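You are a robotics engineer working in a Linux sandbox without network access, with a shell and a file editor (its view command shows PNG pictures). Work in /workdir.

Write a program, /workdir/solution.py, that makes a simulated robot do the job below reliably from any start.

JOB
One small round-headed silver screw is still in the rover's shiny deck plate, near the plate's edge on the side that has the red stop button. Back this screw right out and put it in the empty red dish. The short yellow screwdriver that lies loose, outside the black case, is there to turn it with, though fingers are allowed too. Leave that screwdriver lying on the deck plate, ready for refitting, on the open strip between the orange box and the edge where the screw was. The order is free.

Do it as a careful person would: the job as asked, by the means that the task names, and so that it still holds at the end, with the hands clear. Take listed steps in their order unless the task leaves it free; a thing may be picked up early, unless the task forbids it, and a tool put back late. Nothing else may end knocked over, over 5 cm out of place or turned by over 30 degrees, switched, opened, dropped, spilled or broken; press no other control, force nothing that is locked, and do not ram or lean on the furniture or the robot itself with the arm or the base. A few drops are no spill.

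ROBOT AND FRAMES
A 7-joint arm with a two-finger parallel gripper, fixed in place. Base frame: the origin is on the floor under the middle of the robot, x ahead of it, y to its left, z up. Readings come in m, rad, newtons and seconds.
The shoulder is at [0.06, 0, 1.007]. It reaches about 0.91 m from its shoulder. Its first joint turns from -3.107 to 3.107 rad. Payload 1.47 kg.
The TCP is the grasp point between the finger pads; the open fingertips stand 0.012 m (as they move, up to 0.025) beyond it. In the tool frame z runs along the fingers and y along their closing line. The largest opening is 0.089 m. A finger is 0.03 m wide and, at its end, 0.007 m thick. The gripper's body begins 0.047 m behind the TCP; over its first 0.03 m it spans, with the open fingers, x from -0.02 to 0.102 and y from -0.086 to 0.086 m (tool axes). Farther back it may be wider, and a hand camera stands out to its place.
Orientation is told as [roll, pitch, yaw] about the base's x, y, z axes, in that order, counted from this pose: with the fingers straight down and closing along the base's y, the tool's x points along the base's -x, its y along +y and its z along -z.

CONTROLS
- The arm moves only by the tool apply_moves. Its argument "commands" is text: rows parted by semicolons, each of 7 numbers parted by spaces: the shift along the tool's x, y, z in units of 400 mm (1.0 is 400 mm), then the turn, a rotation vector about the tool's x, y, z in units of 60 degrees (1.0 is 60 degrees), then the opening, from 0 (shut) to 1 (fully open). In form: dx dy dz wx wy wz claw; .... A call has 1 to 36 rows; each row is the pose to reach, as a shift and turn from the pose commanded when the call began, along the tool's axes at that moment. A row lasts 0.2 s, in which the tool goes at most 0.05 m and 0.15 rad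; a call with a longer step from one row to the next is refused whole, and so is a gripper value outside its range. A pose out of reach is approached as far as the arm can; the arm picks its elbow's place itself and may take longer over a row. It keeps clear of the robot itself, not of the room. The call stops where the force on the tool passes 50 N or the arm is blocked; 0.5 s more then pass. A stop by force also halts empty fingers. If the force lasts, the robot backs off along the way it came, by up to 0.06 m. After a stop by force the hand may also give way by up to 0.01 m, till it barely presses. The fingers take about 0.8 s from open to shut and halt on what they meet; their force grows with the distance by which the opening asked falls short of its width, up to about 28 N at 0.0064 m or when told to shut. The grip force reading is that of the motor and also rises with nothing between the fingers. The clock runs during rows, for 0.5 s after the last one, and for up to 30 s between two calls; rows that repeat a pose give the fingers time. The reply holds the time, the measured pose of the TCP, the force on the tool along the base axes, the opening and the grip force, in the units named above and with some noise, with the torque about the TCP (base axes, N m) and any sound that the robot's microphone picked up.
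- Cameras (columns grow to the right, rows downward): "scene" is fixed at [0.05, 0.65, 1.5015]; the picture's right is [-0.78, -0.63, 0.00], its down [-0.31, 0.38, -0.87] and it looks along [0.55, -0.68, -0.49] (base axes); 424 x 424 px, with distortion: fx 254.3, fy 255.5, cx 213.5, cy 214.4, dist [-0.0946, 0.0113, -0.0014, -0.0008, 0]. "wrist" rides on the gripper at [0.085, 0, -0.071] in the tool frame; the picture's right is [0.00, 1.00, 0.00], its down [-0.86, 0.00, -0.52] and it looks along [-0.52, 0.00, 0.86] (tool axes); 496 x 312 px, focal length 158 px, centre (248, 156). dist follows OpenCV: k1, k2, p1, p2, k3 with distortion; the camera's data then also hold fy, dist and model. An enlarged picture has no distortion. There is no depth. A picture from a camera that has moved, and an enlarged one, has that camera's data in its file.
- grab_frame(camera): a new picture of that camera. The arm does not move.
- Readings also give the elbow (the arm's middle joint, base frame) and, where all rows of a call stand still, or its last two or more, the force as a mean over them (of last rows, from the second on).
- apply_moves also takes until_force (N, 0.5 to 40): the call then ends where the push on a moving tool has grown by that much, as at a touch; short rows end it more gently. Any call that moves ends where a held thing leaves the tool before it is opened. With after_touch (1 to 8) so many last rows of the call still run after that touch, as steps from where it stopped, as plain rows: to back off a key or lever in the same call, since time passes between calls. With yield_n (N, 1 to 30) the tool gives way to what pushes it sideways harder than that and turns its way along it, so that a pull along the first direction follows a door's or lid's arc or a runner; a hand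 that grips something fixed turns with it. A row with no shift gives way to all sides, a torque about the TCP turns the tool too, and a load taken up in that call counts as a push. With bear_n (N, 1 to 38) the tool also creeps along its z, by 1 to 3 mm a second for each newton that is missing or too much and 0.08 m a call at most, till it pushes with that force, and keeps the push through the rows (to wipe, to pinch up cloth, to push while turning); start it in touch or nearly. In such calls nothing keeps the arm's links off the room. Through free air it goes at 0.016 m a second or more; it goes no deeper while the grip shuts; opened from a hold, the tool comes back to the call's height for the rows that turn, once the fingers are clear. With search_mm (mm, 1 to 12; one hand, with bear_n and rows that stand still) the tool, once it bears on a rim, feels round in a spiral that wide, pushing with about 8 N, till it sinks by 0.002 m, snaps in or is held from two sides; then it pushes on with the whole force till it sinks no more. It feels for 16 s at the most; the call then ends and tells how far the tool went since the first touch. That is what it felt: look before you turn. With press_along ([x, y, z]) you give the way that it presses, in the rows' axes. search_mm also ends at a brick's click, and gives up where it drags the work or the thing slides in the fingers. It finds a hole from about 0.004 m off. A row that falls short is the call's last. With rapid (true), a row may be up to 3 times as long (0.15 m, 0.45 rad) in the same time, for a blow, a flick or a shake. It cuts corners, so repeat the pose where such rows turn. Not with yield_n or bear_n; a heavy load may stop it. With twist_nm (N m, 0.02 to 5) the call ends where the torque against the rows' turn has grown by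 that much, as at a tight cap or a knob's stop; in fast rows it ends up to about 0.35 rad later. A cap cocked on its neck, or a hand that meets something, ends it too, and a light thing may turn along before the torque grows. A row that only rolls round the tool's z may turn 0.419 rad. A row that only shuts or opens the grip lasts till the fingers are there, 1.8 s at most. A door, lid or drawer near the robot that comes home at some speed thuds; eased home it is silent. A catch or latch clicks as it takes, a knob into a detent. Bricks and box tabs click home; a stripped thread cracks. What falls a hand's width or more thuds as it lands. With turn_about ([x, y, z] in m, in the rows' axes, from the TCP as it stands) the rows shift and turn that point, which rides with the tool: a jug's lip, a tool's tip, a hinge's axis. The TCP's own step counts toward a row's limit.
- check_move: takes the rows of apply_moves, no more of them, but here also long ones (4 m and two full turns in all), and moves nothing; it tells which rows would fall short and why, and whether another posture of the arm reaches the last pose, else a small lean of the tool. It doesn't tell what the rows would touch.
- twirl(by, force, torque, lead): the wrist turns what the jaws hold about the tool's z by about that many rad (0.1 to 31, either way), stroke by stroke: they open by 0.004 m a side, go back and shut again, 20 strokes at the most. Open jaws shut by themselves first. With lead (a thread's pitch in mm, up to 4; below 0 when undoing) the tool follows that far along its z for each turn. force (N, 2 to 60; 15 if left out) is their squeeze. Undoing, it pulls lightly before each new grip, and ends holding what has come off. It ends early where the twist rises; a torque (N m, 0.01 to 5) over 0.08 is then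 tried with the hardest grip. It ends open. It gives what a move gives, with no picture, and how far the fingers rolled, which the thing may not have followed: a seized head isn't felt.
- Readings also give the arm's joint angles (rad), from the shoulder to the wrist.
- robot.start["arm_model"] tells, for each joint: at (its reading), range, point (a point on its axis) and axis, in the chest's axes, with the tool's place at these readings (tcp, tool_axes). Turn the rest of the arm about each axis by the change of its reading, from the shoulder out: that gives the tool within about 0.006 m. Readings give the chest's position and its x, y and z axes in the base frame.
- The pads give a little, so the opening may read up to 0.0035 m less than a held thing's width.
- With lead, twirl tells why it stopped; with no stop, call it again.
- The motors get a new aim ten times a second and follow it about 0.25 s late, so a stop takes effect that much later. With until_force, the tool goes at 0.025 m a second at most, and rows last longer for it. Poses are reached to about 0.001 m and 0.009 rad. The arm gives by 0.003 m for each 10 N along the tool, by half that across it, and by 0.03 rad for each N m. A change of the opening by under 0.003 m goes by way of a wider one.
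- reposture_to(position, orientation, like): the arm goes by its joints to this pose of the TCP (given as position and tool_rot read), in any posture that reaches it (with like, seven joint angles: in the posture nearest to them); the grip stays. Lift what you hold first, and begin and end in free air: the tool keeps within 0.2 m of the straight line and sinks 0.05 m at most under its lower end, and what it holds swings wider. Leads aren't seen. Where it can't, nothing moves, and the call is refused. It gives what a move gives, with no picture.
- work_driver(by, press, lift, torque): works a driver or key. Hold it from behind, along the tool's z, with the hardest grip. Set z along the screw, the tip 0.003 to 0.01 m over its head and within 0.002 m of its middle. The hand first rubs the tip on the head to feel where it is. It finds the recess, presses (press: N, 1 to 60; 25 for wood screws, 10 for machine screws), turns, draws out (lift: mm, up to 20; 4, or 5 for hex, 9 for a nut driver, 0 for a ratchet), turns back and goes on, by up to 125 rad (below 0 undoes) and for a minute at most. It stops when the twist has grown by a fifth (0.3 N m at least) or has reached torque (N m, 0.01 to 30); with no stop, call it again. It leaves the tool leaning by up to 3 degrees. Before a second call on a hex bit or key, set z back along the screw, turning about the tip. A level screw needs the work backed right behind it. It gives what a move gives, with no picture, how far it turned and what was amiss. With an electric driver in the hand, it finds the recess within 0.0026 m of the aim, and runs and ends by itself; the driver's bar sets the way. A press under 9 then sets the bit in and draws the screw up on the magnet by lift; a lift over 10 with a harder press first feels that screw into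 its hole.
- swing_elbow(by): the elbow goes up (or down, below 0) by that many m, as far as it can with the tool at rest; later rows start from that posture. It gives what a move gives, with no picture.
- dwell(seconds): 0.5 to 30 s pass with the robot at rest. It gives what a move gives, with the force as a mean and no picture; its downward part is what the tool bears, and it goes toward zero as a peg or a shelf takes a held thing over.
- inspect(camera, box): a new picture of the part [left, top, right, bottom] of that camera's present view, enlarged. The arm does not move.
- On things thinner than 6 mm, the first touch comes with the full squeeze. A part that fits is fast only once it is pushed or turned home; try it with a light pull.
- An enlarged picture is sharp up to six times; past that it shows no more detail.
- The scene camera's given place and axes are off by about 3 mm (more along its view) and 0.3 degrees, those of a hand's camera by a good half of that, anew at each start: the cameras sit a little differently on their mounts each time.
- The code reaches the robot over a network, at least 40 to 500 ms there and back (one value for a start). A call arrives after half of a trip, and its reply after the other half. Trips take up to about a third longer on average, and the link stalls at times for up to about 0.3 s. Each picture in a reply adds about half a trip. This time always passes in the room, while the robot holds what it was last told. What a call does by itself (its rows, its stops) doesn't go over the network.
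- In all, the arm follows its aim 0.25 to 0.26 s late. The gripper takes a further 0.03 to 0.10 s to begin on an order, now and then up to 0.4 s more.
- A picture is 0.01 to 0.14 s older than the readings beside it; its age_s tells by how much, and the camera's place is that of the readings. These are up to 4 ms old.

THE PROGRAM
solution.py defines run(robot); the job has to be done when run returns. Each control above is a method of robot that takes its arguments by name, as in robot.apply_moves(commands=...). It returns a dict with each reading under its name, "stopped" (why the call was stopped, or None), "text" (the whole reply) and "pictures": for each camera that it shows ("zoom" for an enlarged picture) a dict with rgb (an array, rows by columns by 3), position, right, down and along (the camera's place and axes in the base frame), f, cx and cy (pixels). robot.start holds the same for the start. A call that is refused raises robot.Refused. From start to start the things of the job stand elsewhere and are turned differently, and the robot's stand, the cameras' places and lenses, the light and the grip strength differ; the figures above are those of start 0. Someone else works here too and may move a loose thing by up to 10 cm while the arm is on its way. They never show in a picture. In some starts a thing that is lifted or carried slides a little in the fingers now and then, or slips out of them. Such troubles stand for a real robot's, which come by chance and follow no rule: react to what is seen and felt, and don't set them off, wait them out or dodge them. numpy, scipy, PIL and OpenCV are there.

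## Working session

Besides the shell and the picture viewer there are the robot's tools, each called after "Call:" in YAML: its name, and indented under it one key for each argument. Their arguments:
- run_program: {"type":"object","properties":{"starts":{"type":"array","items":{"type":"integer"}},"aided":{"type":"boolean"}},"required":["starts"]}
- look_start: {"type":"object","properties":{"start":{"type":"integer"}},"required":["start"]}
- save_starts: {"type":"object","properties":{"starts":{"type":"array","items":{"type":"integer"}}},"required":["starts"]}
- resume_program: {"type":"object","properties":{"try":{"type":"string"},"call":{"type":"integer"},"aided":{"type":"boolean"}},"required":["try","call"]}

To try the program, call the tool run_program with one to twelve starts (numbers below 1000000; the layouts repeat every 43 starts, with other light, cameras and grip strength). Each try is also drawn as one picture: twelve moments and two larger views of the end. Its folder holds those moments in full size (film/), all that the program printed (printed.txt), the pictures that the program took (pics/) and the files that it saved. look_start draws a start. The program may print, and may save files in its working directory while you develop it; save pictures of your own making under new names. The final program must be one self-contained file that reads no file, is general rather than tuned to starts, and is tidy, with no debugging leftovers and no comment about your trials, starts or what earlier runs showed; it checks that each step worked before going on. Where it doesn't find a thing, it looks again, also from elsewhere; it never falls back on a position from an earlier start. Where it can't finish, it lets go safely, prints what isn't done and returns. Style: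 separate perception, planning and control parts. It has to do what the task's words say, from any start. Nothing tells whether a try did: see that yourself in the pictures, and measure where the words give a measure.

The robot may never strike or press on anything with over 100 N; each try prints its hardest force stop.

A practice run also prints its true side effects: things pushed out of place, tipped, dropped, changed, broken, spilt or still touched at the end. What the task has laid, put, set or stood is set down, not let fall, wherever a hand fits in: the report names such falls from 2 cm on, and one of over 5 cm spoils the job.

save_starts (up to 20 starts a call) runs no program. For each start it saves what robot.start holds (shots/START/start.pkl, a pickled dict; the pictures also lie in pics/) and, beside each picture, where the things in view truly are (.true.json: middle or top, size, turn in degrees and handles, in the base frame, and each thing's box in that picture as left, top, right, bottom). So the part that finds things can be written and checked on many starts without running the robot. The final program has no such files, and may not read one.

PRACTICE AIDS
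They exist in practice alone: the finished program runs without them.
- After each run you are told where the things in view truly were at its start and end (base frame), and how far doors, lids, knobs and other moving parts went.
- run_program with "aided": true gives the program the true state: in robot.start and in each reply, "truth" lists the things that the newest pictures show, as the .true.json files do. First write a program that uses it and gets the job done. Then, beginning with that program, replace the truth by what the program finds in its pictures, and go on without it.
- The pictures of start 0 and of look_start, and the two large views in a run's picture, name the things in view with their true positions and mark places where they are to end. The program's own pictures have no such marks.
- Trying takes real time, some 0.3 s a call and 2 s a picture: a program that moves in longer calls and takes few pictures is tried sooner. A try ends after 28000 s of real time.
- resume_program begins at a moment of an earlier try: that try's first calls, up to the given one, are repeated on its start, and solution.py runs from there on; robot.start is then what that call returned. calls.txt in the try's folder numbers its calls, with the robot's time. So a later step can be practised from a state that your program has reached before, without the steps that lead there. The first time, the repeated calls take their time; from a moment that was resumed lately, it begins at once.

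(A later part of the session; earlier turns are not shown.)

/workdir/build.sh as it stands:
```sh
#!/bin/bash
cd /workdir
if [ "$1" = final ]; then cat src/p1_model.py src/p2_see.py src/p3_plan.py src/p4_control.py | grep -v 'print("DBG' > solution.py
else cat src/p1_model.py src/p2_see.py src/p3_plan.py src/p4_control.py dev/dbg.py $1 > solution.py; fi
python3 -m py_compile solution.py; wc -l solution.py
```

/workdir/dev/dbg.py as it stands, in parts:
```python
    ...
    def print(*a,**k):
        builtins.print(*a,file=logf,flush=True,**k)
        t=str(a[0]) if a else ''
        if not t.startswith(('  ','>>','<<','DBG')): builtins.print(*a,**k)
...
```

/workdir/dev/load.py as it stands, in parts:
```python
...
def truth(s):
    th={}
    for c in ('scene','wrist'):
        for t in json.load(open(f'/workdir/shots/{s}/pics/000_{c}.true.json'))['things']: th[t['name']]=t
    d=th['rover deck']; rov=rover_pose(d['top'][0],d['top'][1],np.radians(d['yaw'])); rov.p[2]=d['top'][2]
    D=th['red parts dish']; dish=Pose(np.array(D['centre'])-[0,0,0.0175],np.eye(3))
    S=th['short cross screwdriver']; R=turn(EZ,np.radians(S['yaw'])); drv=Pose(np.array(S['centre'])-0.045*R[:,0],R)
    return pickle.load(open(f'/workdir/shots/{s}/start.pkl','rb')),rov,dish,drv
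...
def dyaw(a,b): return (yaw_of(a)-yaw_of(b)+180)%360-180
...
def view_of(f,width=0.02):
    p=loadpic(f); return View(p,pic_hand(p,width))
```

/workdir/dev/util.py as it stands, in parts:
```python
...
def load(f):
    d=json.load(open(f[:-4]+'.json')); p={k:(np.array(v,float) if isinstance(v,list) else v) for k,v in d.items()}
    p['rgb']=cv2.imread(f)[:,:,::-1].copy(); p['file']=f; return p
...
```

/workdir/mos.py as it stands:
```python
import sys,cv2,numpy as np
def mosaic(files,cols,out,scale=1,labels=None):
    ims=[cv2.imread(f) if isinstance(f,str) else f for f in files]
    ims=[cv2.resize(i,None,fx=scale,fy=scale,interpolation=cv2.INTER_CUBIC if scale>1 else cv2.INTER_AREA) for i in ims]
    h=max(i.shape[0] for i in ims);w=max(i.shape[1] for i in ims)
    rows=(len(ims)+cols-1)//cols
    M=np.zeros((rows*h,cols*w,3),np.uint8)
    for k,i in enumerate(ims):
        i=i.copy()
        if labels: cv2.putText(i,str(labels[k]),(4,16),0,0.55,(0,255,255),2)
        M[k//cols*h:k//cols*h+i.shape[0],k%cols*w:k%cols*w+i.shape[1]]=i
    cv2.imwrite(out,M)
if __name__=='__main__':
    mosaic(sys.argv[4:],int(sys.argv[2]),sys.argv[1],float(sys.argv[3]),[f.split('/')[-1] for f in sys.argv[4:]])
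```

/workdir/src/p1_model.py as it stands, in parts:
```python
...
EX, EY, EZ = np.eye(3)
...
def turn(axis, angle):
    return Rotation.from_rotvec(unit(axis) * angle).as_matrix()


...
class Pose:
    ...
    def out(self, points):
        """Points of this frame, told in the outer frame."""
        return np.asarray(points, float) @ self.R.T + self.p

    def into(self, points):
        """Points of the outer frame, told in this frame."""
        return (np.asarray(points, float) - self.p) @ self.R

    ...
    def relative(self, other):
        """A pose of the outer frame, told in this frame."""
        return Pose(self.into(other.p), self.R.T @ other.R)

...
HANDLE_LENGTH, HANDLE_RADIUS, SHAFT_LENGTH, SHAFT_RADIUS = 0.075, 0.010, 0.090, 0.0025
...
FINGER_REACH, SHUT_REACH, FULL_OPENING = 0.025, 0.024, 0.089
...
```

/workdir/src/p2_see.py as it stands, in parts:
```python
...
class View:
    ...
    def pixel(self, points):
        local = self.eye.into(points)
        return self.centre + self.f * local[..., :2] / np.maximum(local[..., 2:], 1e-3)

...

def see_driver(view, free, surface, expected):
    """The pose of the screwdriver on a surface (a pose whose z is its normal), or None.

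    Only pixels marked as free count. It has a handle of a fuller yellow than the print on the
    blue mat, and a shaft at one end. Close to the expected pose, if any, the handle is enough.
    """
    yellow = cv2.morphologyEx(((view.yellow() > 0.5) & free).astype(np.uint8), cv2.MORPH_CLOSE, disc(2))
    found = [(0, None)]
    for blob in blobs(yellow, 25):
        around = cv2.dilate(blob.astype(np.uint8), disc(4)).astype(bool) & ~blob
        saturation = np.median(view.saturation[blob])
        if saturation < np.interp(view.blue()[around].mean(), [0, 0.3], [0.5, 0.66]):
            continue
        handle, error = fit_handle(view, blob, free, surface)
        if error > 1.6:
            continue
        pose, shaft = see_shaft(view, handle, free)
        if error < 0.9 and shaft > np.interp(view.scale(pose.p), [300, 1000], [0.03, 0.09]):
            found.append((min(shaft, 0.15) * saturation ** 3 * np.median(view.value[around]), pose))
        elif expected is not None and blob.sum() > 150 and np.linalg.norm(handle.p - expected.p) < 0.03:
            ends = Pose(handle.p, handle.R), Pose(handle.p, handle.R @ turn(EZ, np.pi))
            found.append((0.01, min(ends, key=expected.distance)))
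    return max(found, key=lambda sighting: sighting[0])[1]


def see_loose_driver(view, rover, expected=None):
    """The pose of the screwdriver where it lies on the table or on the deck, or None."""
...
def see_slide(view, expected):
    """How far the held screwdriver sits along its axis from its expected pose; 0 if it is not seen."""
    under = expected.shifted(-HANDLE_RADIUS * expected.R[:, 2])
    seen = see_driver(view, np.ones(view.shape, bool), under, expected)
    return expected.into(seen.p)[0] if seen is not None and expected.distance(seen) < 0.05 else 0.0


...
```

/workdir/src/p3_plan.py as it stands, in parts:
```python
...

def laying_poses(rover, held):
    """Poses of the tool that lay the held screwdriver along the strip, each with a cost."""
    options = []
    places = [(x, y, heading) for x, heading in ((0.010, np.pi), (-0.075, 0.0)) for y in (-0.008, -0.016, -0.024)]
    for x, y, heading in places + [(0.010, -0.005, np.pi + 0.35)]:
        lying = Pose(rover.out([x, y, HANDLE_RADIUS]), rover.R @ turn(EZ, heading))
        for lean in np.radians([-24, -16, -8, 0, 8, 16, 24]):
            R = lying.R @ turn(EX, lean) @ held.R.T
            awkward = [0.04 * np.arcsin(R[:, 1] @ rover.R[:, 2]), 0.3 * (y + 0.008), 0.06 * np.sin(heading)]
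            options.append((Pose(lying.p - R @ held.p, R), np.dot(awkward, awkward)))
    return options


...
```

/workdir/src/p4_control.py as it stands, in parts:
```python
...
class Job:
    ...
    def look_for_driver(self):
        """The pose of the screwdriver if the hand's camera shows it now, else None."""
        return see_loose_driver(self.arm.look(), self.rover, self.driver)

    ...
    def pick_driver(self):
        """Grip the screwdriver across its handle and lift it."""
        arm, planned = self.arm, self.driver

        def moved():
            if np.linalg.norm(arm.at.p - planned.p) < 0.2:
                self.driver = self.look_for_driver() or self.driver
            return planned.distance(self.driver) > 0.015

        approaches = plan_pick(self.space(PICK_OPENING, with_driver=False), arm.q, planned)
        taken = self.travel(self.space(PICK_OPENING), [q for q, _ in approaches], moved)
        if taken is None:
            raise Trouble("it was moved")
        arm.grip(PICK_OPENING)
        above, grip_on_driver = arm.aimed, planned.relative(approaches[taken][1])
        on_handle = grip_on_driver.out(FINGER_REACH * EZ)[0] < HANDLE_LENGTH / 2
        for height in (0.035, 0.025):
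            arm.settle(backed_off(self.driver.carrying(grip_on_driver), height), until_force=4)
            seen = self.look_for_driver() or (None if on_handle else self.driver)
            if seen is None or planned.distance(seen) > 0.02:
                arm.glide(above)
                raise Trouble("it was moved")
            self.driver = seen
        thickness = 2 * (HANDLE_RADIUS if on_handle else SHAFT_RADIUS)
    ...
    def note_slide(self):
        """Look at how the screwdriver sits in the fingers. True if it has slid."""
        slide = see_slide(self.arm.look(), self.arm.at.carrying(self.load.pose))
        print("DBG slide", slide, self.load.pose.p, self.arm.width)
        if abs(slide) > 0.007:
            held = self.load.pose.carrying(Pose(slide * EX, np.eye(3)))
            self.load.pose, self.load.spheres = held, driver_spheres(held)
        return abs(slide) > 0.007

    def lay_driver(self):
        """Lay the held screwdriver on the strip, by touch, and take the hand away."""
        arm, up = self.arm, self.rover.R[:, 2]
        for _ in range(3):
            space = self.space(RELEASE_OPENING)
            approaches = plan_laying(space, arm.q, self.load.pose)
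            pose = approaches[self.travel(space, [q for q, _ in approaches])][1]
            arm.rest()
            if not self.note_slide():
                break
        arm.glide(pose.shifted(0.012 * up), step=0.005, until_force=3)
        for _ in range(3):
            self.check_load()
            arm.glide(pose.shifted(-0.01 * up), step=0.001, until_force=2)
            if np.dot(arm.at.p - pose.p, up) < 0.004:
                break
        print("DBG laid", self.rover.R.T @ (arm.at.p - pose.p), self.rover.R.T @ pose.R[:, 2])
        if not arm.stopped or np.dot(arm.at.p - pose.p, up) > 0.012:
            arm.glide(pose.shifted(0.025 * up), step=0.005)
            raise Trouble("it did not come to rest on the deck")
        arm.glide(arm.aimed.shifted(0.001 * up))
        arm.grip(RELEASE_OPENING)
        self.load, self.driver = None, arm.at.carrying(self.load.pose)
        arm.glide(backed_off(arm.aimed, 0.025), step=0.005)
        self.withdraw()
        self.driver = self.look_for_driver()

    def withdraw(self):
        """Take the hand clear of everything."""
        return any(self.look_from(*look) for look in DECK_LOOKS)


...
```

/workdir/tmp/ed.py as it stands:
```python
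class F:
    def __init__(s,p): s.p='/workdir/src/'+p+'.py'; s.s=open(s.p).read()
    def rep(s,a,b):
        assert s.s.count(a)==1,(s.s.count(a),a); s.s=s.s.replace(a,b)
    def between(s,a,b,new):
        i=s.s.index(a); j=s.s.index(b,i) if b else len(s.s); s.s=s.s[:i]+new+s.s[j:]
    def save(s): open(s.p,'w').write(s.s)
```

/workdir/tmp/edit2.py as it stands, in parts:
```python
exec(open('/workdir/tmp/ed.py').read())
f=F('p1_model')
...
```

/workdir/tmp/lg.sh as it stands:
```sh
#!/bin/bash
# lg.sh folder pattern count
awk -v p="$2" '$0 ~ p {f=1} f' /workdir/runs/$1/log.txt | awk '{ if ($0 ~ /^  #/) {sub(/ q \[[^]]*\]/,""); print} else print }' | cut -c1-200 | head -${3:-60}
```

```bash
cd /workdir && for s in 48 52; do tmp/lg.sh 025_start$s "DBG laid" 40 | cut -c1-150; done; tmp/lg.sh 025_start58 "#200 apply" 70 | cut -c1-150 | grep -v "repos\|grab"; ls runs/025_start48/pics | grep wrist.png | tail -12; grep -n "grab_frame" runs/025_start48/calls.txt | tail -8
```

```text
DBG laid [-0.0006  0.      0.0021] [-0.0014  0.2589 -0.9659]
  #147 apply t=256.1 [-0.011  -0.0292  0.0329] F [0.1, 0.2, -0.3] w 0.0047   
      TRUE short cros [-0.036 -0.023  0.012] yaw 0 tilt 21
  #148 apply t=257.7 [-0.0111 -0.0292  0.033 ] F [0.4, 0.2, -1.0] w 0.0298   
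      TRUE short cros [-0.036 -0.024  0.008] yaw 1 tilt 25
  #149 apply t=259.6 [-0.0112 -0.036   0.057 ] F [0.7, -1.0, 0.1] w 0.0298   
>> withdraw
>> look_from [-0.02, -0.16, 0.22] [-0.02, -0.01, 0.0]
  #150 repos t=261.3 [ 0.0232 -0.0724  0.1297] F [0.7, 0.3, -0.1] w 0.0298 dq 0.06  
  #151 repos t=262.4 [ 0.0364 -0.0943  0.1532] F [-0.2, 0.2, 0.2] w 0.0298 dq 0.08  
  #152 dwell t=263.6 [ 0.0364 -0.094   0.1533] F [-0.4, 0.3, 1.1] w 0.0298   
  #153 grab_fr
>> pick_driver
  #154 repos t=271.6 [ 0.0228 -0.0652  0.1538] F [0.3, 0.6, 0.9] w 0.0298 dq 0.09  
  #155 grab_fr
trouble: it was moved
DBG trouble it was moved
>> let_go
  #156 apply t=273.8 [ 0.0228 -0.0652  0.1537] F [0.5, 0.7, 0.2] w 0.0359   
  #157 grab_fr
DBG laid [-0.0007 -0.0004 -0.0028] [-0.0016  0.1219 -0.9925]
  #151 apply t=299.9 [ 0.0228 -0.0281  0.0272] F [0.3, -0.4, -0.3] w 0.0049   
      TRUE short cros [-0.03  -0.025  0.01 ] yaw 0 tilt 44
  #152 apply t=301.6 [ 0.0237 -0.0282  0.0276] F [0.5, 1.0, -0.6] w 0.0302   
      TRUE short cros [-0.03  -0.022  0.009] yaw 0 tilt 25
  #153 apply t=303.3 [ 0.0229 -0.0308  0.0532] F [0.3, -0.4, -0.6] w 0.0302   
>> withdraw
>> look_from [-0.02, -0.16, 0.22] [-0.02, -0.01, 0.0]
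  #154 repos t=306.3 [ 0.0259 -0.0657  0.1385] F [-0.2, -0.3, 0.4] w 0.0302 dq 0.08  
  #155 repos t=307.4 [ 0.0304 -0.0821  0.1613] F [-0.1, -0.7, 0.5] w 0.0302 dq 0.09  
  #156 dwell t=308.5 [ 0.0303 -0.082   0.1613] F [-0.1, 0.4, 0.8] w 0.0302   
  #157 grab_fr
>> pick_driver
  #158 repos t=316.2 [-0.0478 -0.0722  0.1636] F [0.1, 0.1, -0.4] w 0.0302 dq 0.07  
  #159 grab_fr
trouble: it was moved
DBG trouble it was moved
>> let_go
  #160 apply t=318.4 [-0.048  -0.0725  0.164 ] F [-1.0, -0.2, 0.2] w 0.0362   
  #161 grab_fr
  #200 apply t=338.6 [-0.0194 -0.036   0.0299] F [-0.4, 0.5, 0.1] w 0.0046  stopped in row 14: the force on the tool changed by as much as was ask 
      TRUE short cros [-0.069 -0.021  0.01 ] yaw -2 tilt 36
DBG laid [-0.0001  0.0004 -0.0002] [ 0.255   0.5302 -0.8086]
  #201 apply t=339.4 [-0.0193 -0.0363  0.0311] F [0.9, -0.3, 0.2] w 0.0046   
      TRUE short cros [-0.069 -0.021  0.011] yaw -2 tilt 36
  #202 apply t=341.0 [-0.0192 -0.0369  0.0322] F [-1.1, -0.9, 2.7] w 0.0301   
      TRUE short cros [-0.069 -0.019  0.01 ] yaw -2 tilt 25
  #203 apply t=342.8 [-0.0262 -0.0493  0.0505] F [-0.4, -0.2, 0.4] w 0.0301   
>> withdraw
>> look_from [-0.02, -0.16, 0.22] [-0.02, -0.01, 0.0]
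  #205 dwell t=345.2 [-0.0808 -0.1202  0.1349] F [-0.2, 0.4, 0.1] w 0.0301   
>> pick_driver
  #214 apply t=360.9 [ 0.0029 -0.0313  0.0795] F [-1.0, 0.0, -0.4] w 0.0359   
  #215 apply t=362.1 [ 0.0005 -0.0328  0.0651] F [0.5, -0.2, 0.8] w 0.0359   
  #216 apply t=363.2 [ 0.0019 -0.0331  0.0652] F [0.2, 0.2, 0.2] w 0.0359   
  #218 apply t=364.9 [-0.0005 -0.0304  0.0559] F [0.3, 0.3, 0.3] w 0.0359   
  #219 apply t=366.1 [-0.0004 -0.0304  0.0562] F [0.0, 0.1, -0.4] w 0.0359   
>> take (0.001, 0.009000000000000001)
  #221 apply t=369.1 [-0.0073 -0.0269  0.0315] F [0.1, -0.2, -0.4] w 0.0359   
  #222 apply t=370.8 [-0.0072 -0.0268  0.0316] F [0.1, -0.2, 0.4] w 0.0049   
      TRUE short cros [-0.069 -0.021  0.01 ] yaw -1 tilt 26
DBG slide 0.0 [0.0967 0.     0.0481] 0.0049
  #224 apply t=372.9 [-0.0049 -0.0395  0.0629] F [-1.3, -0.2, 0.4] w 0.0049   
      TRUE short cros [-0.066 -0.033  0.032] yaw -3 tilt 18
>> lay_driver
      TRUE short cros [-0.093 -0.046  0.053] yaw -28 tilt 11
      TRUE short cros [-0.191 -0.061  0.045] yaw -76 tilt 22
      TRUE short cros [-0.173 -0.079  0.047] yaw -131 tilt 21
      TRUE short cros [-0.046 -0.028  0.027] yaw -158 tilt 17
  #229 dwell t=385.1 [-0.1016 -0.052   0.0613] F [0.3, 0.2, 0.8] w 0.0049   
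DBG slide 0.0 [0.0967 0.     0.0481] 0.0049
  #231 apply t=387.1 [-0.089  -0.0426  0.0434] F [0.3, -0.1, 1.2] w 0.0049   
      TRUE short cros [-0.032 -0.019  0.017] yaw -160 tilt 12
  #232 apply t=390.8 [-0.0885 -0.0426  0.0318] F [0.2, -0.6, 0.2] w 0.0049  stopped in row 15: the force on the tool changed by as much as was ask 
      TRUE short cros [-0.031 -0.019  0.011] yaw -160 tilt 10
DBG laid [0.0006 0.     0.0002] [ 0.2046  0.2068 -0.9567]
  #233 apply t=391.6 [-0.0886 -0.0427  0.0323] F [0.3, -1.1, -0.8] w 0.0049   
      TRUE short cros [-0.031 -0.02   0.011] yaw -161 tilt 10
  #234 apply t=393.0 [-0.0886 -0.0426  0.0321] F [0.0, 0.2, 0.0] w 0.0298   
      TRUE short cros [-0.03  -0.021  0.01 ] yaw -161 tilt 26
  #235 apply t=394.8 [-0.0946 -0.0471  0.0559] F [0.4, 0.2, 0.0] w 0.0298   
>> withdraw
>> look_from [-0.02, -0.16, 0.22] [-0.02, -0.01, 0.0]
  #238 dwell t=399.7 [-0.08   -0.0949  0.1522] F [0.1, -0.1, 0.1] w 0.0298   
134_wrist.png
137_wrist.png
146_wrist.png
150_wrist.png
152_wrist.png
156_wrist.png
160_wrist.png
163_wrist.png
177_wrist.png
187_wrist.png
190_wrist.png
192_wrist.png
123:123 217.2 s grab_frame
127:127 221.6 s grab_frame
130:130 224.5 s grab_frame
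133:133 229.0 s grab_frame
144:144 250.1 s grab_frame
153:153 263.7 s grab_frame
155:155 271.8 s grab_frame
157:157 274.1 s grab_frame
```

```bash
cd /workdir && cat > tmp/w.py <<'E'
exec(open('/workdir/dev/load.py').read())
fs=[(5,f) for f in sorted(glob.glob('runs/025_start48/pics/*wrist.png'))[-3:]]+[(9,f) for f in sorted(glob.glob('runs/025_start52/pics/*wrist.png'))[-3:]]
tiles=[]
for s,f in fs:
    st,rov,dish,drv=truth(s); v=view_of(f,0.03); exp=Pose(rov.out([-0.078,-0.024,0.01]),rov.R)
    d=see_loose_driver(v,rov,exp); print(f,d and (rov.into(d.p),dyaw(d,rov)))
    im=(v.rgb[...,::-1]*255).astype(np.uint8).copy()
    if d:
        a,b=v.pixel(d.out([[-0.0375,0,0],[0.127,0,0]])); cv2.circle(im,tuple(a.astype(int)),3,(255,0,0)); cv2.circle(im,tuple(b.astype(int)),3,(0,255,0))
    tiles.append(im)
cv2.imwrite('tmp/z.png',np.vstack([np.hstack(tiles[:3]),np.hstack(tiles[3:])]))
E
timeout 100 python3 tmp/w.py
```

```text
runs/025_start48/pics/187_wrist.png (array([-0.0766, -0.0248,  0.01  ]), np.float64(-175.3850073093792))
runs/025_start48/pics/190_wrist.png (array([-0.0782, -0.0266,  0.01  ]), np.float64(0.530948797090673))
runs/025_start48/pics/192_wrist.png (array([-0.0783, -0.0266,  0.01  ]), np.float64(0.768887113035305))
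runs/025_start52/pics/189_wrist.png (array([-0.0739, -0.0205,  0.01  ]), np.float64(-173.6445925810014))
runs/025_start52/pics/192_wrist.png (array([-0.0738, -0.0208,  0.01  ]), np.float64(-1.48530825461782))
runs/025_start52/pics/194_wrist.png (array([-0.073 , -0.0208,  0.01  ]), np.float64(-0.8476208123814786))
```

View /workdir/tmp/z.png

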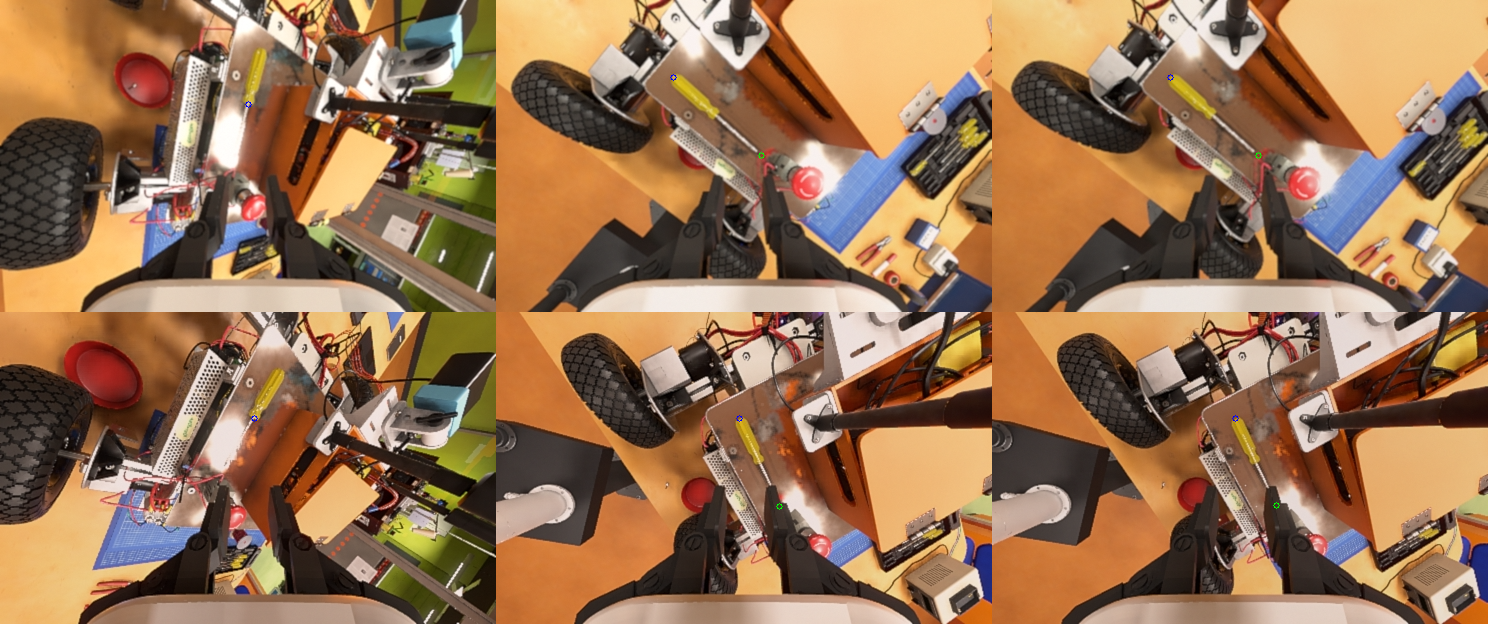

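```bash
cd /workdir && cat > tmp/e.py <<'E'
exec(open('/workdir/tmp/ed.py').read())
f=F('p2_see')
f.rep("""            ends = Pose(handle.p, handle.R), Pose(handle.p, handle.R @ turn(EZ, np.pi))
            found.append((0.01, min(ends, key=expected.distance)))
""","""            found.append((0.01, facing_as(handle, expected)))
""")
f.rep("""def see_driver(view, free, surface, expected):""",'''def facing_as(driver, expected):
    """The screwdriver's pose, with the tip at that end of the handle where it is expected."""
    return min(driver, Pose(driver.p, driver.R @ turn(EZ, np.pi)), key=expected.distance)


def see_driver(view, free, surface, expected):''')
f.save()
f=F('p3_plan')
f.rep("def laying_poses(rover, held):",'''def is_held_by_handle(held):
    return held.into(FINGER_REACH * EZ)[0] < HANDLE_LENGTH / 2


def laying_poses(rover, held):''')
f.save()
f=F('p4_control')
f.rep("on_handle = grip_on_driver.out(FINGER_REACH * EZ)[0] < HANDLE_LENGTH / 2","on_handle = is_held_by_handle(approaches[taken][1].relative(planned))")
f.rep("""        slide = see_slide(""","""        if not is_held_by_handle(self.load.pose):
            return False
        slide = see_slide(""")
f.rep("""        self.withdraw()
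        self.driver = self.look_for_driver()
""","""        self.withdraw()
        seen = self.look_for_driver()
        stayed = seen is not None and np.linalg.norm(seen.p - self.driver.p) < 0.03
        self.driver = facing_as(seen, self.driver) if stayed else seen
""")
f.rep('"""Grip the screwdriver across its handle and lift it."""','"""Grip the screwdriver crosswise and lift it."""')
f.save()
E
python3 tmp/e.py; ./build.sh
```

```text
1949 solution.py
```

Call:
run_program:
  starts: [44,53,57,46,59,60]
  aided: true

```text
start 44: the program ran to its end; ended at 200 s after 114 calls; force stops 0; side effects: none; picture: runs/026_start44/film.png
truly, at the start (base frame, m): red parts dish middle [0.538, 0.09, 0.767], turned -144.0 degrees; short cross screwdriver middle [0.345, 0.133, 0.76], turned -62.0 degrees; rover deck top [0.666, 0.031, 1.068], turned -90.0 degrees; front port wheel middle [0.469, 0.32, 0.878], turned to 2.3 degrees (shut 0.0, open 360.0)
truly, at the end (base frame, m): deck screw middle [0.498, 0.089, 0.758], turned -114.0 degrees; red parts dish middle [0.538, 0.09, 0.767], turned -144.0 degrees; short cross screwdriver middle [0.641, 0.06, 1.078], turned 90.0 degrees; rover deck top [0.666, 0.032, 1.068], turned -90.0 degrees; helix antenna middle [0.695, 0.083, 1.324], turned -90.0 degrees; red stop button middle [0.652, -0.071, 1.138], slid to 0.0 (shut 0.0, open 0.006); camera wing knob middle [0.781, 0.172, 1.236], turned to -0.0 degrees (shut -90.0, open 0.0); black cable loop middle [0.822, 0.064, 1.184], slid to -0.0 (shut 0.0, open 0.018); orange box lid middle [0.838, -0.015, 1.187], turned to 5.8 degrees (shut 6.0, open 118.0); camera head middle [0.821, 0.22, 1.228], turned to -0.0 degrees (shut 0.0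, open 50.0); battery pack middle [0.85, -0.025, 1.108], turned -90.0 degrees; rover middle [0.773, 0.051, 1.053], turned -90.0 degrees; whip aerial middle [0.926, 0.145, 1.304], turned -90.0 degrees; helix antenna middle [0.97, 0.093, 1.337], turned -90.0 degrees; rear port wheel middle [0.419, -0.147, 0.878], turned to -4.5 degrees (shut 0.0, open 360.0)
truly, parts that move: front port wheel turns from 0 (shut) to 360 (open) degrees: 2.3 at the start, 2.3 to 2.5 on the way, 2.5 at the end; red stop button slides from 0 (shut) to 6 (open) mm: 0 at the start, 0 to 0 on the way, 0 at the end; orange box lid turns from 6 (shut) to 118 (open) degrees: 5.8 at the start, 5.8 to 5.8 on the way, 5.8 at the end; black cable loop slides from 0 (shut) to 18 (open) mm: -0 at the start, -0 to -0 on the way, -0 at the end; camera wing knob turns from -90 (shut) to 0 (open) degrees: -0 at the start, -0 to -0 on the way, -0 at the end; camera head turns from 0 (shut) to 50 (open) degrees: -0 at the start, -0 to -0 on the way, -0 at the end; rear port wheel turns from 0 (shut) to 360 (open) degrees: -4.7 at the start, -4.7 to -4.5 on the way, -4.5 at the end; battery isolator knob turns from 0 (shut) to 90 (open) degrees: 90 at the start, 90 to 90 on the way, 90 at the end

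start 53: the program ran to its end; ended at 268 s after 154 calls; force stops 0; side effects: none; picture: runs/026_start53/film.png
truly, at the start (base frame, m): red parts dish middle [0.409, 0.448, 0.767], turned -164.0 degrees; short cross screwdriver middle [0.345, 0.15, 0.76], turned -45.0 degrees; rover deck top [0.627, 0.315, 1.068], turned -45.0 degrees; front port wheel middle [0.283, 0.381, 0.878], turned to 2.1 degrees (shut 0.0, open 360.0)
truly, at the end (base frame, m): red parts dish middle [0.409, 0.448, 0.767], turned -164.0 degrees; short cross screwdriver middle [0.586, 0.323, 1.078], turned 135.0 degrees; rover deck top [0.627, 0.316, 1.067], turned -45.0 degrees; helix antenna middle [0.611, 0.373, 1.324], turned -45.0 degrees; red stop button middle [0.689, 0.233, 1.137], slid to 0.0 (shut 0.0, open 0.006); camera wing knob middle [0.609, 0.496, 1.236], turned to -0.0 degrees (shut -90.0, open 0.0); black cable loop middle [0.714, 0.448, 1.183], slid to -0.0 (shut 0.0, open 0.018); orange box lid middle [0.781, 0.403, 1.187], turned to 5.8 degrees (shut 6.0, open 118.0); camera head middle [0.604, 0.558, 1.228], turned to -0.0 degrees (shut 0.0, open 50.0); battery pack middle [0.797, 0.405, 1.107], turned -45.0 degrees; rover middle [0.689, 0.405, 1.053], turned -45.0 degrees; whip aerial middle [0.731, 0.579, 1.304], turned -45.0 degrees; helix antenna middle [0.799, 0.573, 1.337], turned -45.0 degrees; rear port wheel middle [0.577, 0.014, 0.878], turned to -4.3 degrees (shut 0.0, open 360.0)
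truly, parts that move: front port wheel turns from 0 (shut) to 360 (open) degrees: 2.1 at the start, 2.1 to 2.3 on the way, 2.3 at the end; camera wing knob turns from -90 (shut) to 0 (open) degrees: -0 at the start, -0 to -0 on the way, -0 at the end; camera head turns from 0 (shut) to 50 (open) degrees: -0 at the start, -0 to -0 on the way, -0 at the end; red stop button slides from 0 (shut) to 6 (open) mm: 0 at the start, 0 to 0 on the way, 0 at the end; black cable loop slides from 0 (shut) to 18 (open) mm: -0 at the start, -0 to -0 on the way, -0 at the end; orange box lid turns from 6 (shut) to 118 (open) degrees: 5.8 at the start, 5.8 to 5.8 on the way, 5.8 at the end; rear port wheel turns from 0 (shut) to 360 (open) degrees: -4.5 at the start, -4.5 to -4.3 on the way, -4.3 at the end; battery isolator knob turns from 0 (shut) to 90 (open) degrees: 90 at the start, 90 to 90 on the way, 90 at the end
trouble: it slipped out of the fingers

start 57: the program ran to its end; ended at 233 s after 118 calls; force stops 0; side effects: none; picture: runs/026_start57/film.png
truly, at the start (base frame, m): red parts dish middle [0.572, -0.077, 0.807], turned -154.0 degrees; short cross screwdriver middle [0.491, 0.148, 0.76], turned -152.0 degrees; rover deck top [0.717, 0.027, 1.068], turned -90.0 degrees
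truly, at the end (base frame, m): deck screw middle [0.485, 0.098, 0.761], turned -20.0 degrees; red parts dish middle [0.571, -0.077, 0.807], turned -152.0 degrees; short cross screwdriver middle [0.697, 0.062, 1.078], turned 90.0 degrees; rover deck top [0.717, 0.027, 1.067], turned -90.0 degrees; camera wing knob middle [0.832, 0.167, 1.236], turned to -0.0 degrees (shut -90.0, open 0.0); helix antenna middle [0.746, 0.078, 1.324], turned -90.0 degrees; camera head middle [0.872, 0.215, 1.228], turned to -0.0 degrees (shut 0.0, open 50.0); red stop button middle [0.702, -0.075, 1.137], slid to 0.0 (shut 0.0, open 0.006); black cable loop middle [0.872, 0.059, 1.183], slid to -0.0 (shut 0.0, open 0.018); rover middle [0.824, 0.046, 1.053], turned -90.0 degrees; orange box lid middle [0.888, -0.02, 1.187], turned to 5.8 degrees (shut 6.0, open 118.0); battery pack middle [0.9, -0.03, 1.107], turned -90.0 degrees; front port wheel middle [0.52, 0.316, 0.878], turned to 0.2 degrees (shut 0.0, open 360.0); whip aerial middle [0.977, 0.14, 1.304], turned -90.0 degrees; helix antenna middle [1.021, 0.087, 1.337], turned -90.0 degrees; computer mouse middle [0.807, 0.163, 0.769], turned -106.0 degrees
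truly, parts that move: red stop button slides from 0 (shut) to 6 (open) mm: 0 at the start, 0 to 0 on the way, 0 at the end; black cable loop slides from 0 (shut) to 18 (open) mm: -0 at the start, -0 to -0 on the way, -0 at the end; orange box lid turns from 6 (shut) to 118 (open) degrees: 5.8 at the start, 5.8 to 5.8 on the way, 5.8 at the end; camera wing knob turns from -90 (shut) to 0 (open) degrees: -0 at the start, -0 to -0 on the way, -0 at the end; camera head turns from 0 (shut) to 50 (open) degrees: -0 at the start, -0 to -0 on the way, -0 at the end; battery isolator knob turns from 0 (shut) to 90 (open) degrees: 90 at the start, 90 to 90 on the way, 90 at the end; rear port wheel turns from 0 (shut) to 360 (open) degrees: -3.4 at the start, -3.4 to -3.4 on the way, -3.4 at the end; front port wheel turns from 0 (shut) to 360 (open) degrees: 0.3 at the start, 0.2 to 0.3 on the way, 0.2 at the end
trouble: the hand cannot reach into the dish
Not done: the screw is not in the dish (the hand cannot reach into the dish).

start 46: the program ran to its end; ended at 348 s after 154 calls; force stops 0; side effects: none; picture: runs/026_start46/film.png
truly, at the start (base frame, m): red parts dish middle [0.206, 0.599, 0.77], turned 157.0 degrees; short cross screwdriver middle [0.288, 0.3, 0.76], turned 0.0 degrees; rover deck top [0.369, 0.615, 1.068], turned 0.0 degrees; front port wheel middle [0.079, 0.419, 0.878], turned to 1.6 degrees (shut 0.0, open 360.0); camera wing knob middle [0.229, 0.73, 1.236], turned to -0.0 degrees (shut -90.0, open 0.0); helix antenna middle [0.318, 0.644, 1.324], turned 0.0 degrees; camera head middle [0.181, 0.771, 1.228], turned to -0.0 degrees (shut 0.0, open 50.0)
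truly, at the end (base frame, m): red parts dish middle [0.206, 0.599, 0.77], turned 157.0 degrees; short cross screwdriver middle [0.335, 0.593, 1.078], turned 180.0 degrees; rover deck top [0.368, 0.615, 1.068], turned 0.0 degrees; red stop button middle [0.471, 0.6, 1.138], slid to 0.0 (shut 0.0, open 0.006); camera wing knob middle [0.229, 0.73, 1.236], turned to -0.0 degrees (shut -90.0, open 0.0); orange box lid middle [0.416, 0.786, 1.187], turned to 5.8 degrees (shut 6.0, open 118.0); camera head middle [0.181, 0.771, 1.228], turned to -0.0 degrees (shut 0.0, open 50.0); battery pack middle [0.426, 0.798, 1.107], turned 0.0 degrees; rover middle [0.349, 0.722, 1.053], turned 0.0 degrees
truly, parts that move: front port wheel turns from 0 (shut) to 360 (open) degrees: 1.6 at the start, 1.6 to 1.9 on the way, 1.9 at the end; camera wing knob turns from -90 (shut) to 0 (open) degrees: -0 at the start, -0 to -0 on the way, -0 at the end; camera head turns from 0 (shut) to 50 (open) degrees: -0 at the start, -0 to -0 on the way, -0 at the end; red stop button slides from 0 (shut) to 6 (open) mm: 0 at the start, 0 to 0 on the way, 0 at the end; orange box lid turns from 6 (shut) to 118 (open) degrees: 5.8 at the start, 5.8 to 5.8 on the way, 5.8 at the end; rear port wheel turns from 0 (shut) to 360 (open) degrees: -4 at the start, -4 to -3.8 on the way, -3.8 at the end; battery isolator knob turns from 0 (shut) to 90 (open) degrees: 90 at the start, 90 to 90 on the way, 90 at the end; mouse scroll wheel turns from 0 (shut) to 360 (open) degrees: 0 at the start, 0 to 0 on the way, 0 at the end
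The screw was released inside the dish, but the camera cannot see it there.
trouble: it was moved

start 59: the program ran to its end; ended at 223 s after 109 calls; force stops 0; side effects: none; picture: runs/026_start59/film.png
truly, at the start (base frame, m): red parts dish middle [0.114, -0.409, 0.767], turned -118.0 degrees; short cross screwdriver middle [0.162, -0.3, 0.76], turned 180.0 degrees; rover deck top [0.081, -0.616, 1.068], turned -180.0 degrees; red stop button middle [-0.021, -0.602, 1.138], slid to 0.0 (shut 0.0, open 0.006); rear port wheel middle [-0.098, -0.369, 0.878], turned to -4.7 degrees (shut 0.0, open 360.0); helix antenna middle [0.132, -0.645, 1.324], turned -180.0 degrees
truly, at the end (base frame, m): deck screw middle [0.113, -0.406, 0.765], turned -103.0 degrees; red parts dish middle [0.114, -0.409, 0.767], turned -118.0 degrees; short cross screwdriver middle [0.115, -0.594, 1.078], turned -1.0 degrees; rover deck top [0.082, -0.616, 1.068], turned -180.0 degrees; red stop button middle [-0.021, -0.602, 1.138], slid to 0.0 (shut 0.0, open 0.006); helix antenna middle [0.133, -0.645, 1.324], turned -180.0 degrees; black cable loop middle [0.114, -0.772, 1.184], slid to -0.0 (shut 0.0, open 0.018); orange box lid middle [0.035, -0.788, 1.187], turned to 5.8 degrees (shut 6.0, open 118.0); camera wing knob middle [0.222, -0.731, 1.236], turned to -0.0 degrees (shut -90.0, open 0.0); battery pack middle [0.025, -0.8, 1.108], turned -180.0 degrees; rover middle [0.101, -0.723, 1.053], turned -180.0 degrees; camera head middle [0.27, -0.771, 1.228], turned to -0.0 degrees (shut 0.0, open 50.0); rear port wheel middle [-0.097, -0.369, 0.878], turned to -4.4 degrees (shut 0.0, open 360.0); whip aerial middle [0.195, -0.876,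 1.304], turned -180.0 degrees
truly, parts that move: red stop button slides from 0 (shut) to 6 (open) mm: 0 at the start, 0 to 0 on the way, 0 at the end; rear port wheel turns from 0 (shut) to 360 (open) degrees: -4.7 at the start, -4.7 to -4.4 on the way, -4.4 at the end; black cable loop slides from 0 (shut) to 18 (open) mm: -0 at the start, -0 to -0 on the way, -0 at the end; camera wing knob turns from -90 (shut) to 0 (open) degrees: -0 at the start, -0 to -0 on the way, -0 at the end; orange box lid turns from 6 (shut) to 118 (open) degrees: 5.8 at the start, 5.8 to 5.8 on the way, 5.8 at the end; camera head turns from 0 (shut) to 50 (open) degrees: -0 at the start, -0 to -0 on the way, -0 at the end; battery isolator knob turns from 0 (shut) to 90 (open) degrees: 90 at the start, 90 to 90 on the way, 90 at the end; front port wheel turns from 0 (shut) to 360 (open) degrees: 2.3 at the start, 2.3 to 2.6 on the way, 2.6 at the end

start 60: the program ran to its end; ended at 220 s after 103 calls; force stops 0; side effects: none; picture: runs/026_start60/film.png
truly, at the start (base frame, m): red parts dish middle [0.471, 0.044, 0.767], turned 108.0 degrees; short cross screwdriver middle [0.457, 0.212, 0.76], turned 10.0 degrees; rover deck top [0.666, 0.081, 1.068], turned -90.0 degrees; front port wheel middle [0.469, 0.37, 0.878], turned to 2.3 degrees (shut 0.0, open 360.0)
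truly, at the end (base frame, m): deck screw middle [0.475, 0.066, 0.765], turned 101.0 degrees; red parts dish middle [0.471, 0.044, 0.767], turned 109.0 degrees; short cross screwdriver middle [0.641, 0.115, 1.078], turned 91.0 degrees; rover deck top [0.666, 0.082, 1.068], turned -90.0 degrees; red stop button middle [0.652, -0.02, 1.138], slid to 0.0 (shut 0.0, open 0.006); helix antenna middle [0.695, 0.133, 1.324], turned -90.0 degrees; black cable loop middle [0.822, 0.115, 1.184], slid to -0.0 (shut 0.0, open 0.018); orange box lid middle [0.838, 0.035, 1.187], turned to 5.8 degrees (shut 6.0, open 118.0); camera wing knob middle [0.781, 0.222, 1.236], turned to -0.0 degrees (shut -90.0, open 0.0); battery pack middle [0.85, 0.025, 1.108], turned -90.0 degrees; rover middle [0.773, 0.101, 1.053], turned -90.0 degrees; camera head middle [0.821, 0.27, 1.228], turned to -0.0 degrees (shut 0.0, open 50.0); whip aerial middle [0.926, 0.195, 1.304], turned -90.0 degrees; rear port wheel middle [0.419, -0.097, 0.878], turned to -4.4 degrees (shut 0.0, open 360.0); helix antenna middle [0.97, 0.143, 1.337], turned -90.0 degrees
truly, parts that move: front port wheel turns from 0 (shut) to 360 (open) degrees: 2.3 at the start, 2.3 to 2.7 on the way, 2.7 at the end; red stop button slides from 0 (shut) to 6 (open) mm: 0 at the start, 0 to 0 on the way, 0 at the end; orange box lid turns from 6 (shut) to 118 (open) degrees: 5.8 at the start, 5.8 to 5.8 on the way, 5.8 at the end; black cable loop slides from 0 (shut) to 18 (open) mm: -0 at the start, -0 to -0 on the way, -0 at the end; camera wing knob turns from -90 (shut) to 0 (open) degrees: -0 at the start, -0 to -0 on the way, -0 at the end; camera head turns from 0 (shut) to 50 (open) degrees: -0 at the start, -0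 to -0 on the way, -0 at the end; rear port wheel turns from 0 (shut) to 360 (open) degrees: -4.7 at the start, -4.7 to -4.4 on the way, -4.4 at the end; battery isolator knob turns from 0 (shut) to 90 (open) degrees: 90 at the start, 90 to 90 on the way, 90 at the end
```

```bash
cd /workdir; for s in 53 46; do echo == $s; grep "deck screw\|DBG drop\|trouble\|thud" runs/026_start$s/log.txt | tail -6 | cut -c1-200; done; echo == 57; grep -v "^  #.*apply\|^DBG \[" runs/026_start57/log.txt | sed 's/ q \[[^]]*\]//' | cut -c1-190 | head -80
```

```text
== 53
      TRUE deck screw [-0.261 -0.067 -0.287] yaw 91 tilt 78
DBG drop (array([-0.0195,  0.0253,  0.0473]), np.float64(0.039))
      TRUE deck screw [-0.229 -0.118 -0.322] yaw 67 tilt 90
  #112 repos t=204.6 [-0.1003 -0.2244 -0.0756] q [ 2.6   0.51 -2.27  2.3   0.72  1.22  0.74] F [0.2, 0.4, -0.3] w 0.014 dq 0.10  ['heard: thud']
trouble: it slipped out of the fingers
DBG trouble it slipped out of the fingers
== 46
      TRUE deck screw [-0.138 -0.047 -0.288] yaw 41 tilt 61
DBG drop (array([ 0.0048, -0.0219,  0.0404]), np.float64(0.032))
      TRUE deck screw [-0.135 -0.067 -0.317] yaw -117 tilt 91
      TRUE deck screw [-0.137 -0.07  -0.317] yaw -119 tilt 91
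trouble: it was moved
DBG trouble it was moved
== 57
      TRUE red parts  [ 0.122 -0.155 -0.247] yaw -64 tilt 68 | short cros [-0.1   -0.238 -0.306] yaw -62 tilt 0 | rover deck [0. 0. 0.] yaw 0 tilt None
>> find_rover
>> find_button
>> look_from [0.06, -0.14, 0.25]
  #2 repos t=6.1 [ 0.0285 -0.0508  0.1904] F [0.3, -0.3, -0.4] w 0.0197 dq 0.04  
  #3 dwell t=7.2 [ 0.0285 -0.0508  0.1905] F [0.3, 0.1, 0.0] w 0.0197   
  #4 inspect
>> find_screw
>> look_from [-0.01, -0.13, 0.21]
  #5 repos t=9.0 [-0.0911 -0.0775  0.1514] F [0.5, -1.0, 0.8] w 0.0197 dq 0.04  
  #6 dwell t=10.2 [-0.0907 -0.0775  0.1517] F [0.2, 0.0, -0.8] w 0.0197   
  #7 inspect
      TRUE deck screw [-0.073 -0.051  0.002] yaw 0 tilt 5
>> look_from [-0.13, -0.13, 0.21]
  #8 repos t=12.7 [-0.1642 -0.101   0.1089] F [0.3, -0.4, 0.3] w 0.0197 dq 0.01  
  #9 dwell t=13.8 [-0.1644 -0.1011  0.1092] F [0.1, -0.5, -0.4] w 0.0197   
  #10 inspect
DBG watch (array([ 0.1523, -0.1515, -0.3016]), np.float64(1.0)) True 1 None
DBG watch (array([ 0.1523, -0.1515, -0.3016]), np.float64(1.0)) True 1 (array([-0.0956, -0.2372, -0.3055]), array([ 0.4679, -0.8811]))
<< find_rover rover [0.7171 0.0303 1.0673] -89.81168528269062 screw top [0.6661 0.102  1.0834]
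>> move_screw
>> take_screw_out
>> unscrew
>> line_up_on_screw
  #11 repos t=21.8 [-0.1623 -0.0876  0.0984] F [0.4, 0.2, 0.4] w 0.0197 dq 0.05  
  #12 repos t=24.0 [-0.1416 -0.0755  0.0933] F [-1.0, -0.3, 0.4] w 0.0197 dq 0.08  
  #13 repos t=26.0 [-0.1102 -0.0643  0.0927] F [0.0, -0.4, 0.2] w 0.0197 dq 0.06  
  #14 repos t=26.9 [-0.0768 -0.0514  0.0728] F [-0.5, 0.1, 0.4] w 0.0197 dq 0.08  
  #16 inspect
  #18 inspect
      TRUE computer m [-0.115  0.078 -0.311] yaw -16 tilt 0
<< line_up_on_screw rover [0.7167 0.0281 1.0679] -89.81168528269062 screw top [0.6656 0.0997 1.0839]
      TRUE deck screw [-0.073 -0.051  0.002] yaw 59 tilt 4
      TRUE deck screw [-0.073 -0.051  0.002] yaw 59 tilt 5
      TRUE deck screw [-0.073 -0.051  0.002] yaw 128 tilt 5
      TRUE deck screw [-0.073 -0.051  0.002] yaw 128 tilt 4
      TRUE deck screw [-0.073 -0.051  0.002] yaw 128 tilt 5
      TRUE deck screw [-0.073 -0.051  0.002] yaw -161 tilt 5
      TRUE deck screw [-0.073 -0.051  0.002] yaw -90 tilt 5 | red parts  [ 0.122 -0.156 -0.247] yaw -64 tilt 68 | rover deck [ 0.    -0.    -0.001] yaw 0 tilt None
      TRUE deck screw [-0.073 -0.051  0.002] yaw -89 tilt 5 | red parts  [ 0.122 -0.156 -0.247] yaw -63 tilt 68
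      TRUE deck screw [-0.073 -0.051  0.002] yaw -17 tilt 5
      TRUE deck screw [-0.073 -0.051  0.003] yaw 55 tilt 5 | red parts  [ 0.122 -0.156 -0.247] yaw -63 tilt 67
      TRUE deck screw [-0.073 -0.051  0.003] yaw 126 tilt 5
      TRUE deck screw [-0.072 -0.051  0.003] yaw -161 tilt 5
      TRUE deck screw [-0.072 -0.051  0.003] yaw -90 tilt 5
      TRUE deck screw [-0.072 -0.051  0.003] yaw -90 tilt 5 | red parts  [ 0.122 -0.156 -0.247] yaw -62 tilt 67
      TRUE deck screw [-0.072 -0.051  0.003] yaw -89 tilt 5
      TRUE deck screw [-0.072 -0.051  0.003] yaw -16 tilt 5
      TRUE deck screw [-0.073 -0.051  0.006] yaw 55 tilt 4
      TRUE deck screw [-0.074 -0.051  0.007] yaw 55 tilt 4
      TRUE deck screw [-0.073 -0.051  0.018] yaw 55 tilt 4
      TRUE deck screw [-0.077 -0.051  0.044] yaw 55 tilt 5
>> put_screw_in_dish
>> hover_over_dish 0.0178 0.005
  #57 repos t=122.2 [-0.0931 -0.0681  0.1175] F [0.6, 0.1, 0.0] w 0.0088 dq 0.04  
      TRUE deck screw [-0.085 -0.061  0.09 ] yaw 40 tilt 17
  #58 repos t=124.4 [-0.0847 -0.0967  0.0889] F [0.4, -1.2, -0.4] w 0.0088 dq 0.05  
      TRUE deck screw [-0.063 -0.078  0.08 ] yaw -26 tilt 69
  #59 repos t=126.3 [ 0.0003 -0.1878 -0.0309] F [-0.3, 0.1, -0.2] w 0.0088 dq 0.04  
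      TRUE deck screw [ 0.018 -0.165 -0.033] yaw -34 tilt 83
  #60 repos t=127.7 [ 0.0115 -0.1748 -0.2024] F [0.0, 0.2, 0.1] w 0.0088 dq 0.07  
      TRUE deck screw [ 0.029 -0.156 -0.216] yaw -28 tilt 59
  #61 grab_fr
DBG watch (array([ 0.0967, -0.1925, -0.2492]), np.float64(0.18737590884030303)) False 1 (array([-0.0978, -0.2368, -0.3062]), array([ 0.4679, -0.8811]))
>> hover_over_dish 0.0178 0.006
trouble: the hand cannot reach into the dish
Not done: the screw is not in the dish (the hand cannot reach into the dish).
>> let_go
  #62 repos t=147.1 [-0.0424 -0.194  -0.0714] F [0.1, -0.1, 0.2] w 0.0088 dq 0.02  
      TRUE deck screw [-0.032 -0.168 -0.082] yaw -12 tilt 68
  #63 repos t=148.1 [-0.0957 -0.1785  0.0087] F [0.3, 0.0, -0.8] w 0.0088 dq 0.03  
      TRUE deck screw [-0.09  -0.151  0.001] yaw -5 tilt 74
  #64 repos t=149.8 [-0.1361 -0.1833 -0.0185] F [-0.2, 0.1, -0.3] w 0.0088 dq 0.15 like [ 0.36 -0.13 -0.25  2.09 -2.44 -0.43 -0.32]  
      TRUE deck screw [-0.145 -0.163 -0.039] yaw 40 tilt 50
  #65 repos t=150.9 [-0.0882 -0.187  -0.094 ] F [0.2, -0.2, -0.4] w 0.0088 dq 0.04  
      TRUE deck screw [-0.095 -0.172 -0.119] yaw 48 tilt 35
  #66 repos t=152.1 [-0.0485 -0.2372 -0.2282] F [0.1, 0.8, -0.4] w 0.0088 dq 0.02  
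      TRUE deck screw [-0.048 -0.233 -0.259] yaw 66 tilt 7
  #67 repos t=153.0 [-0.0543 -0.2458 -0.2412] F [0.1, 0.0, 0.1] w 0.0088 dq 0.01  
      TRUE deck screw [-0.053 -0.244 -0.272] yaw 70 tilt 5
```

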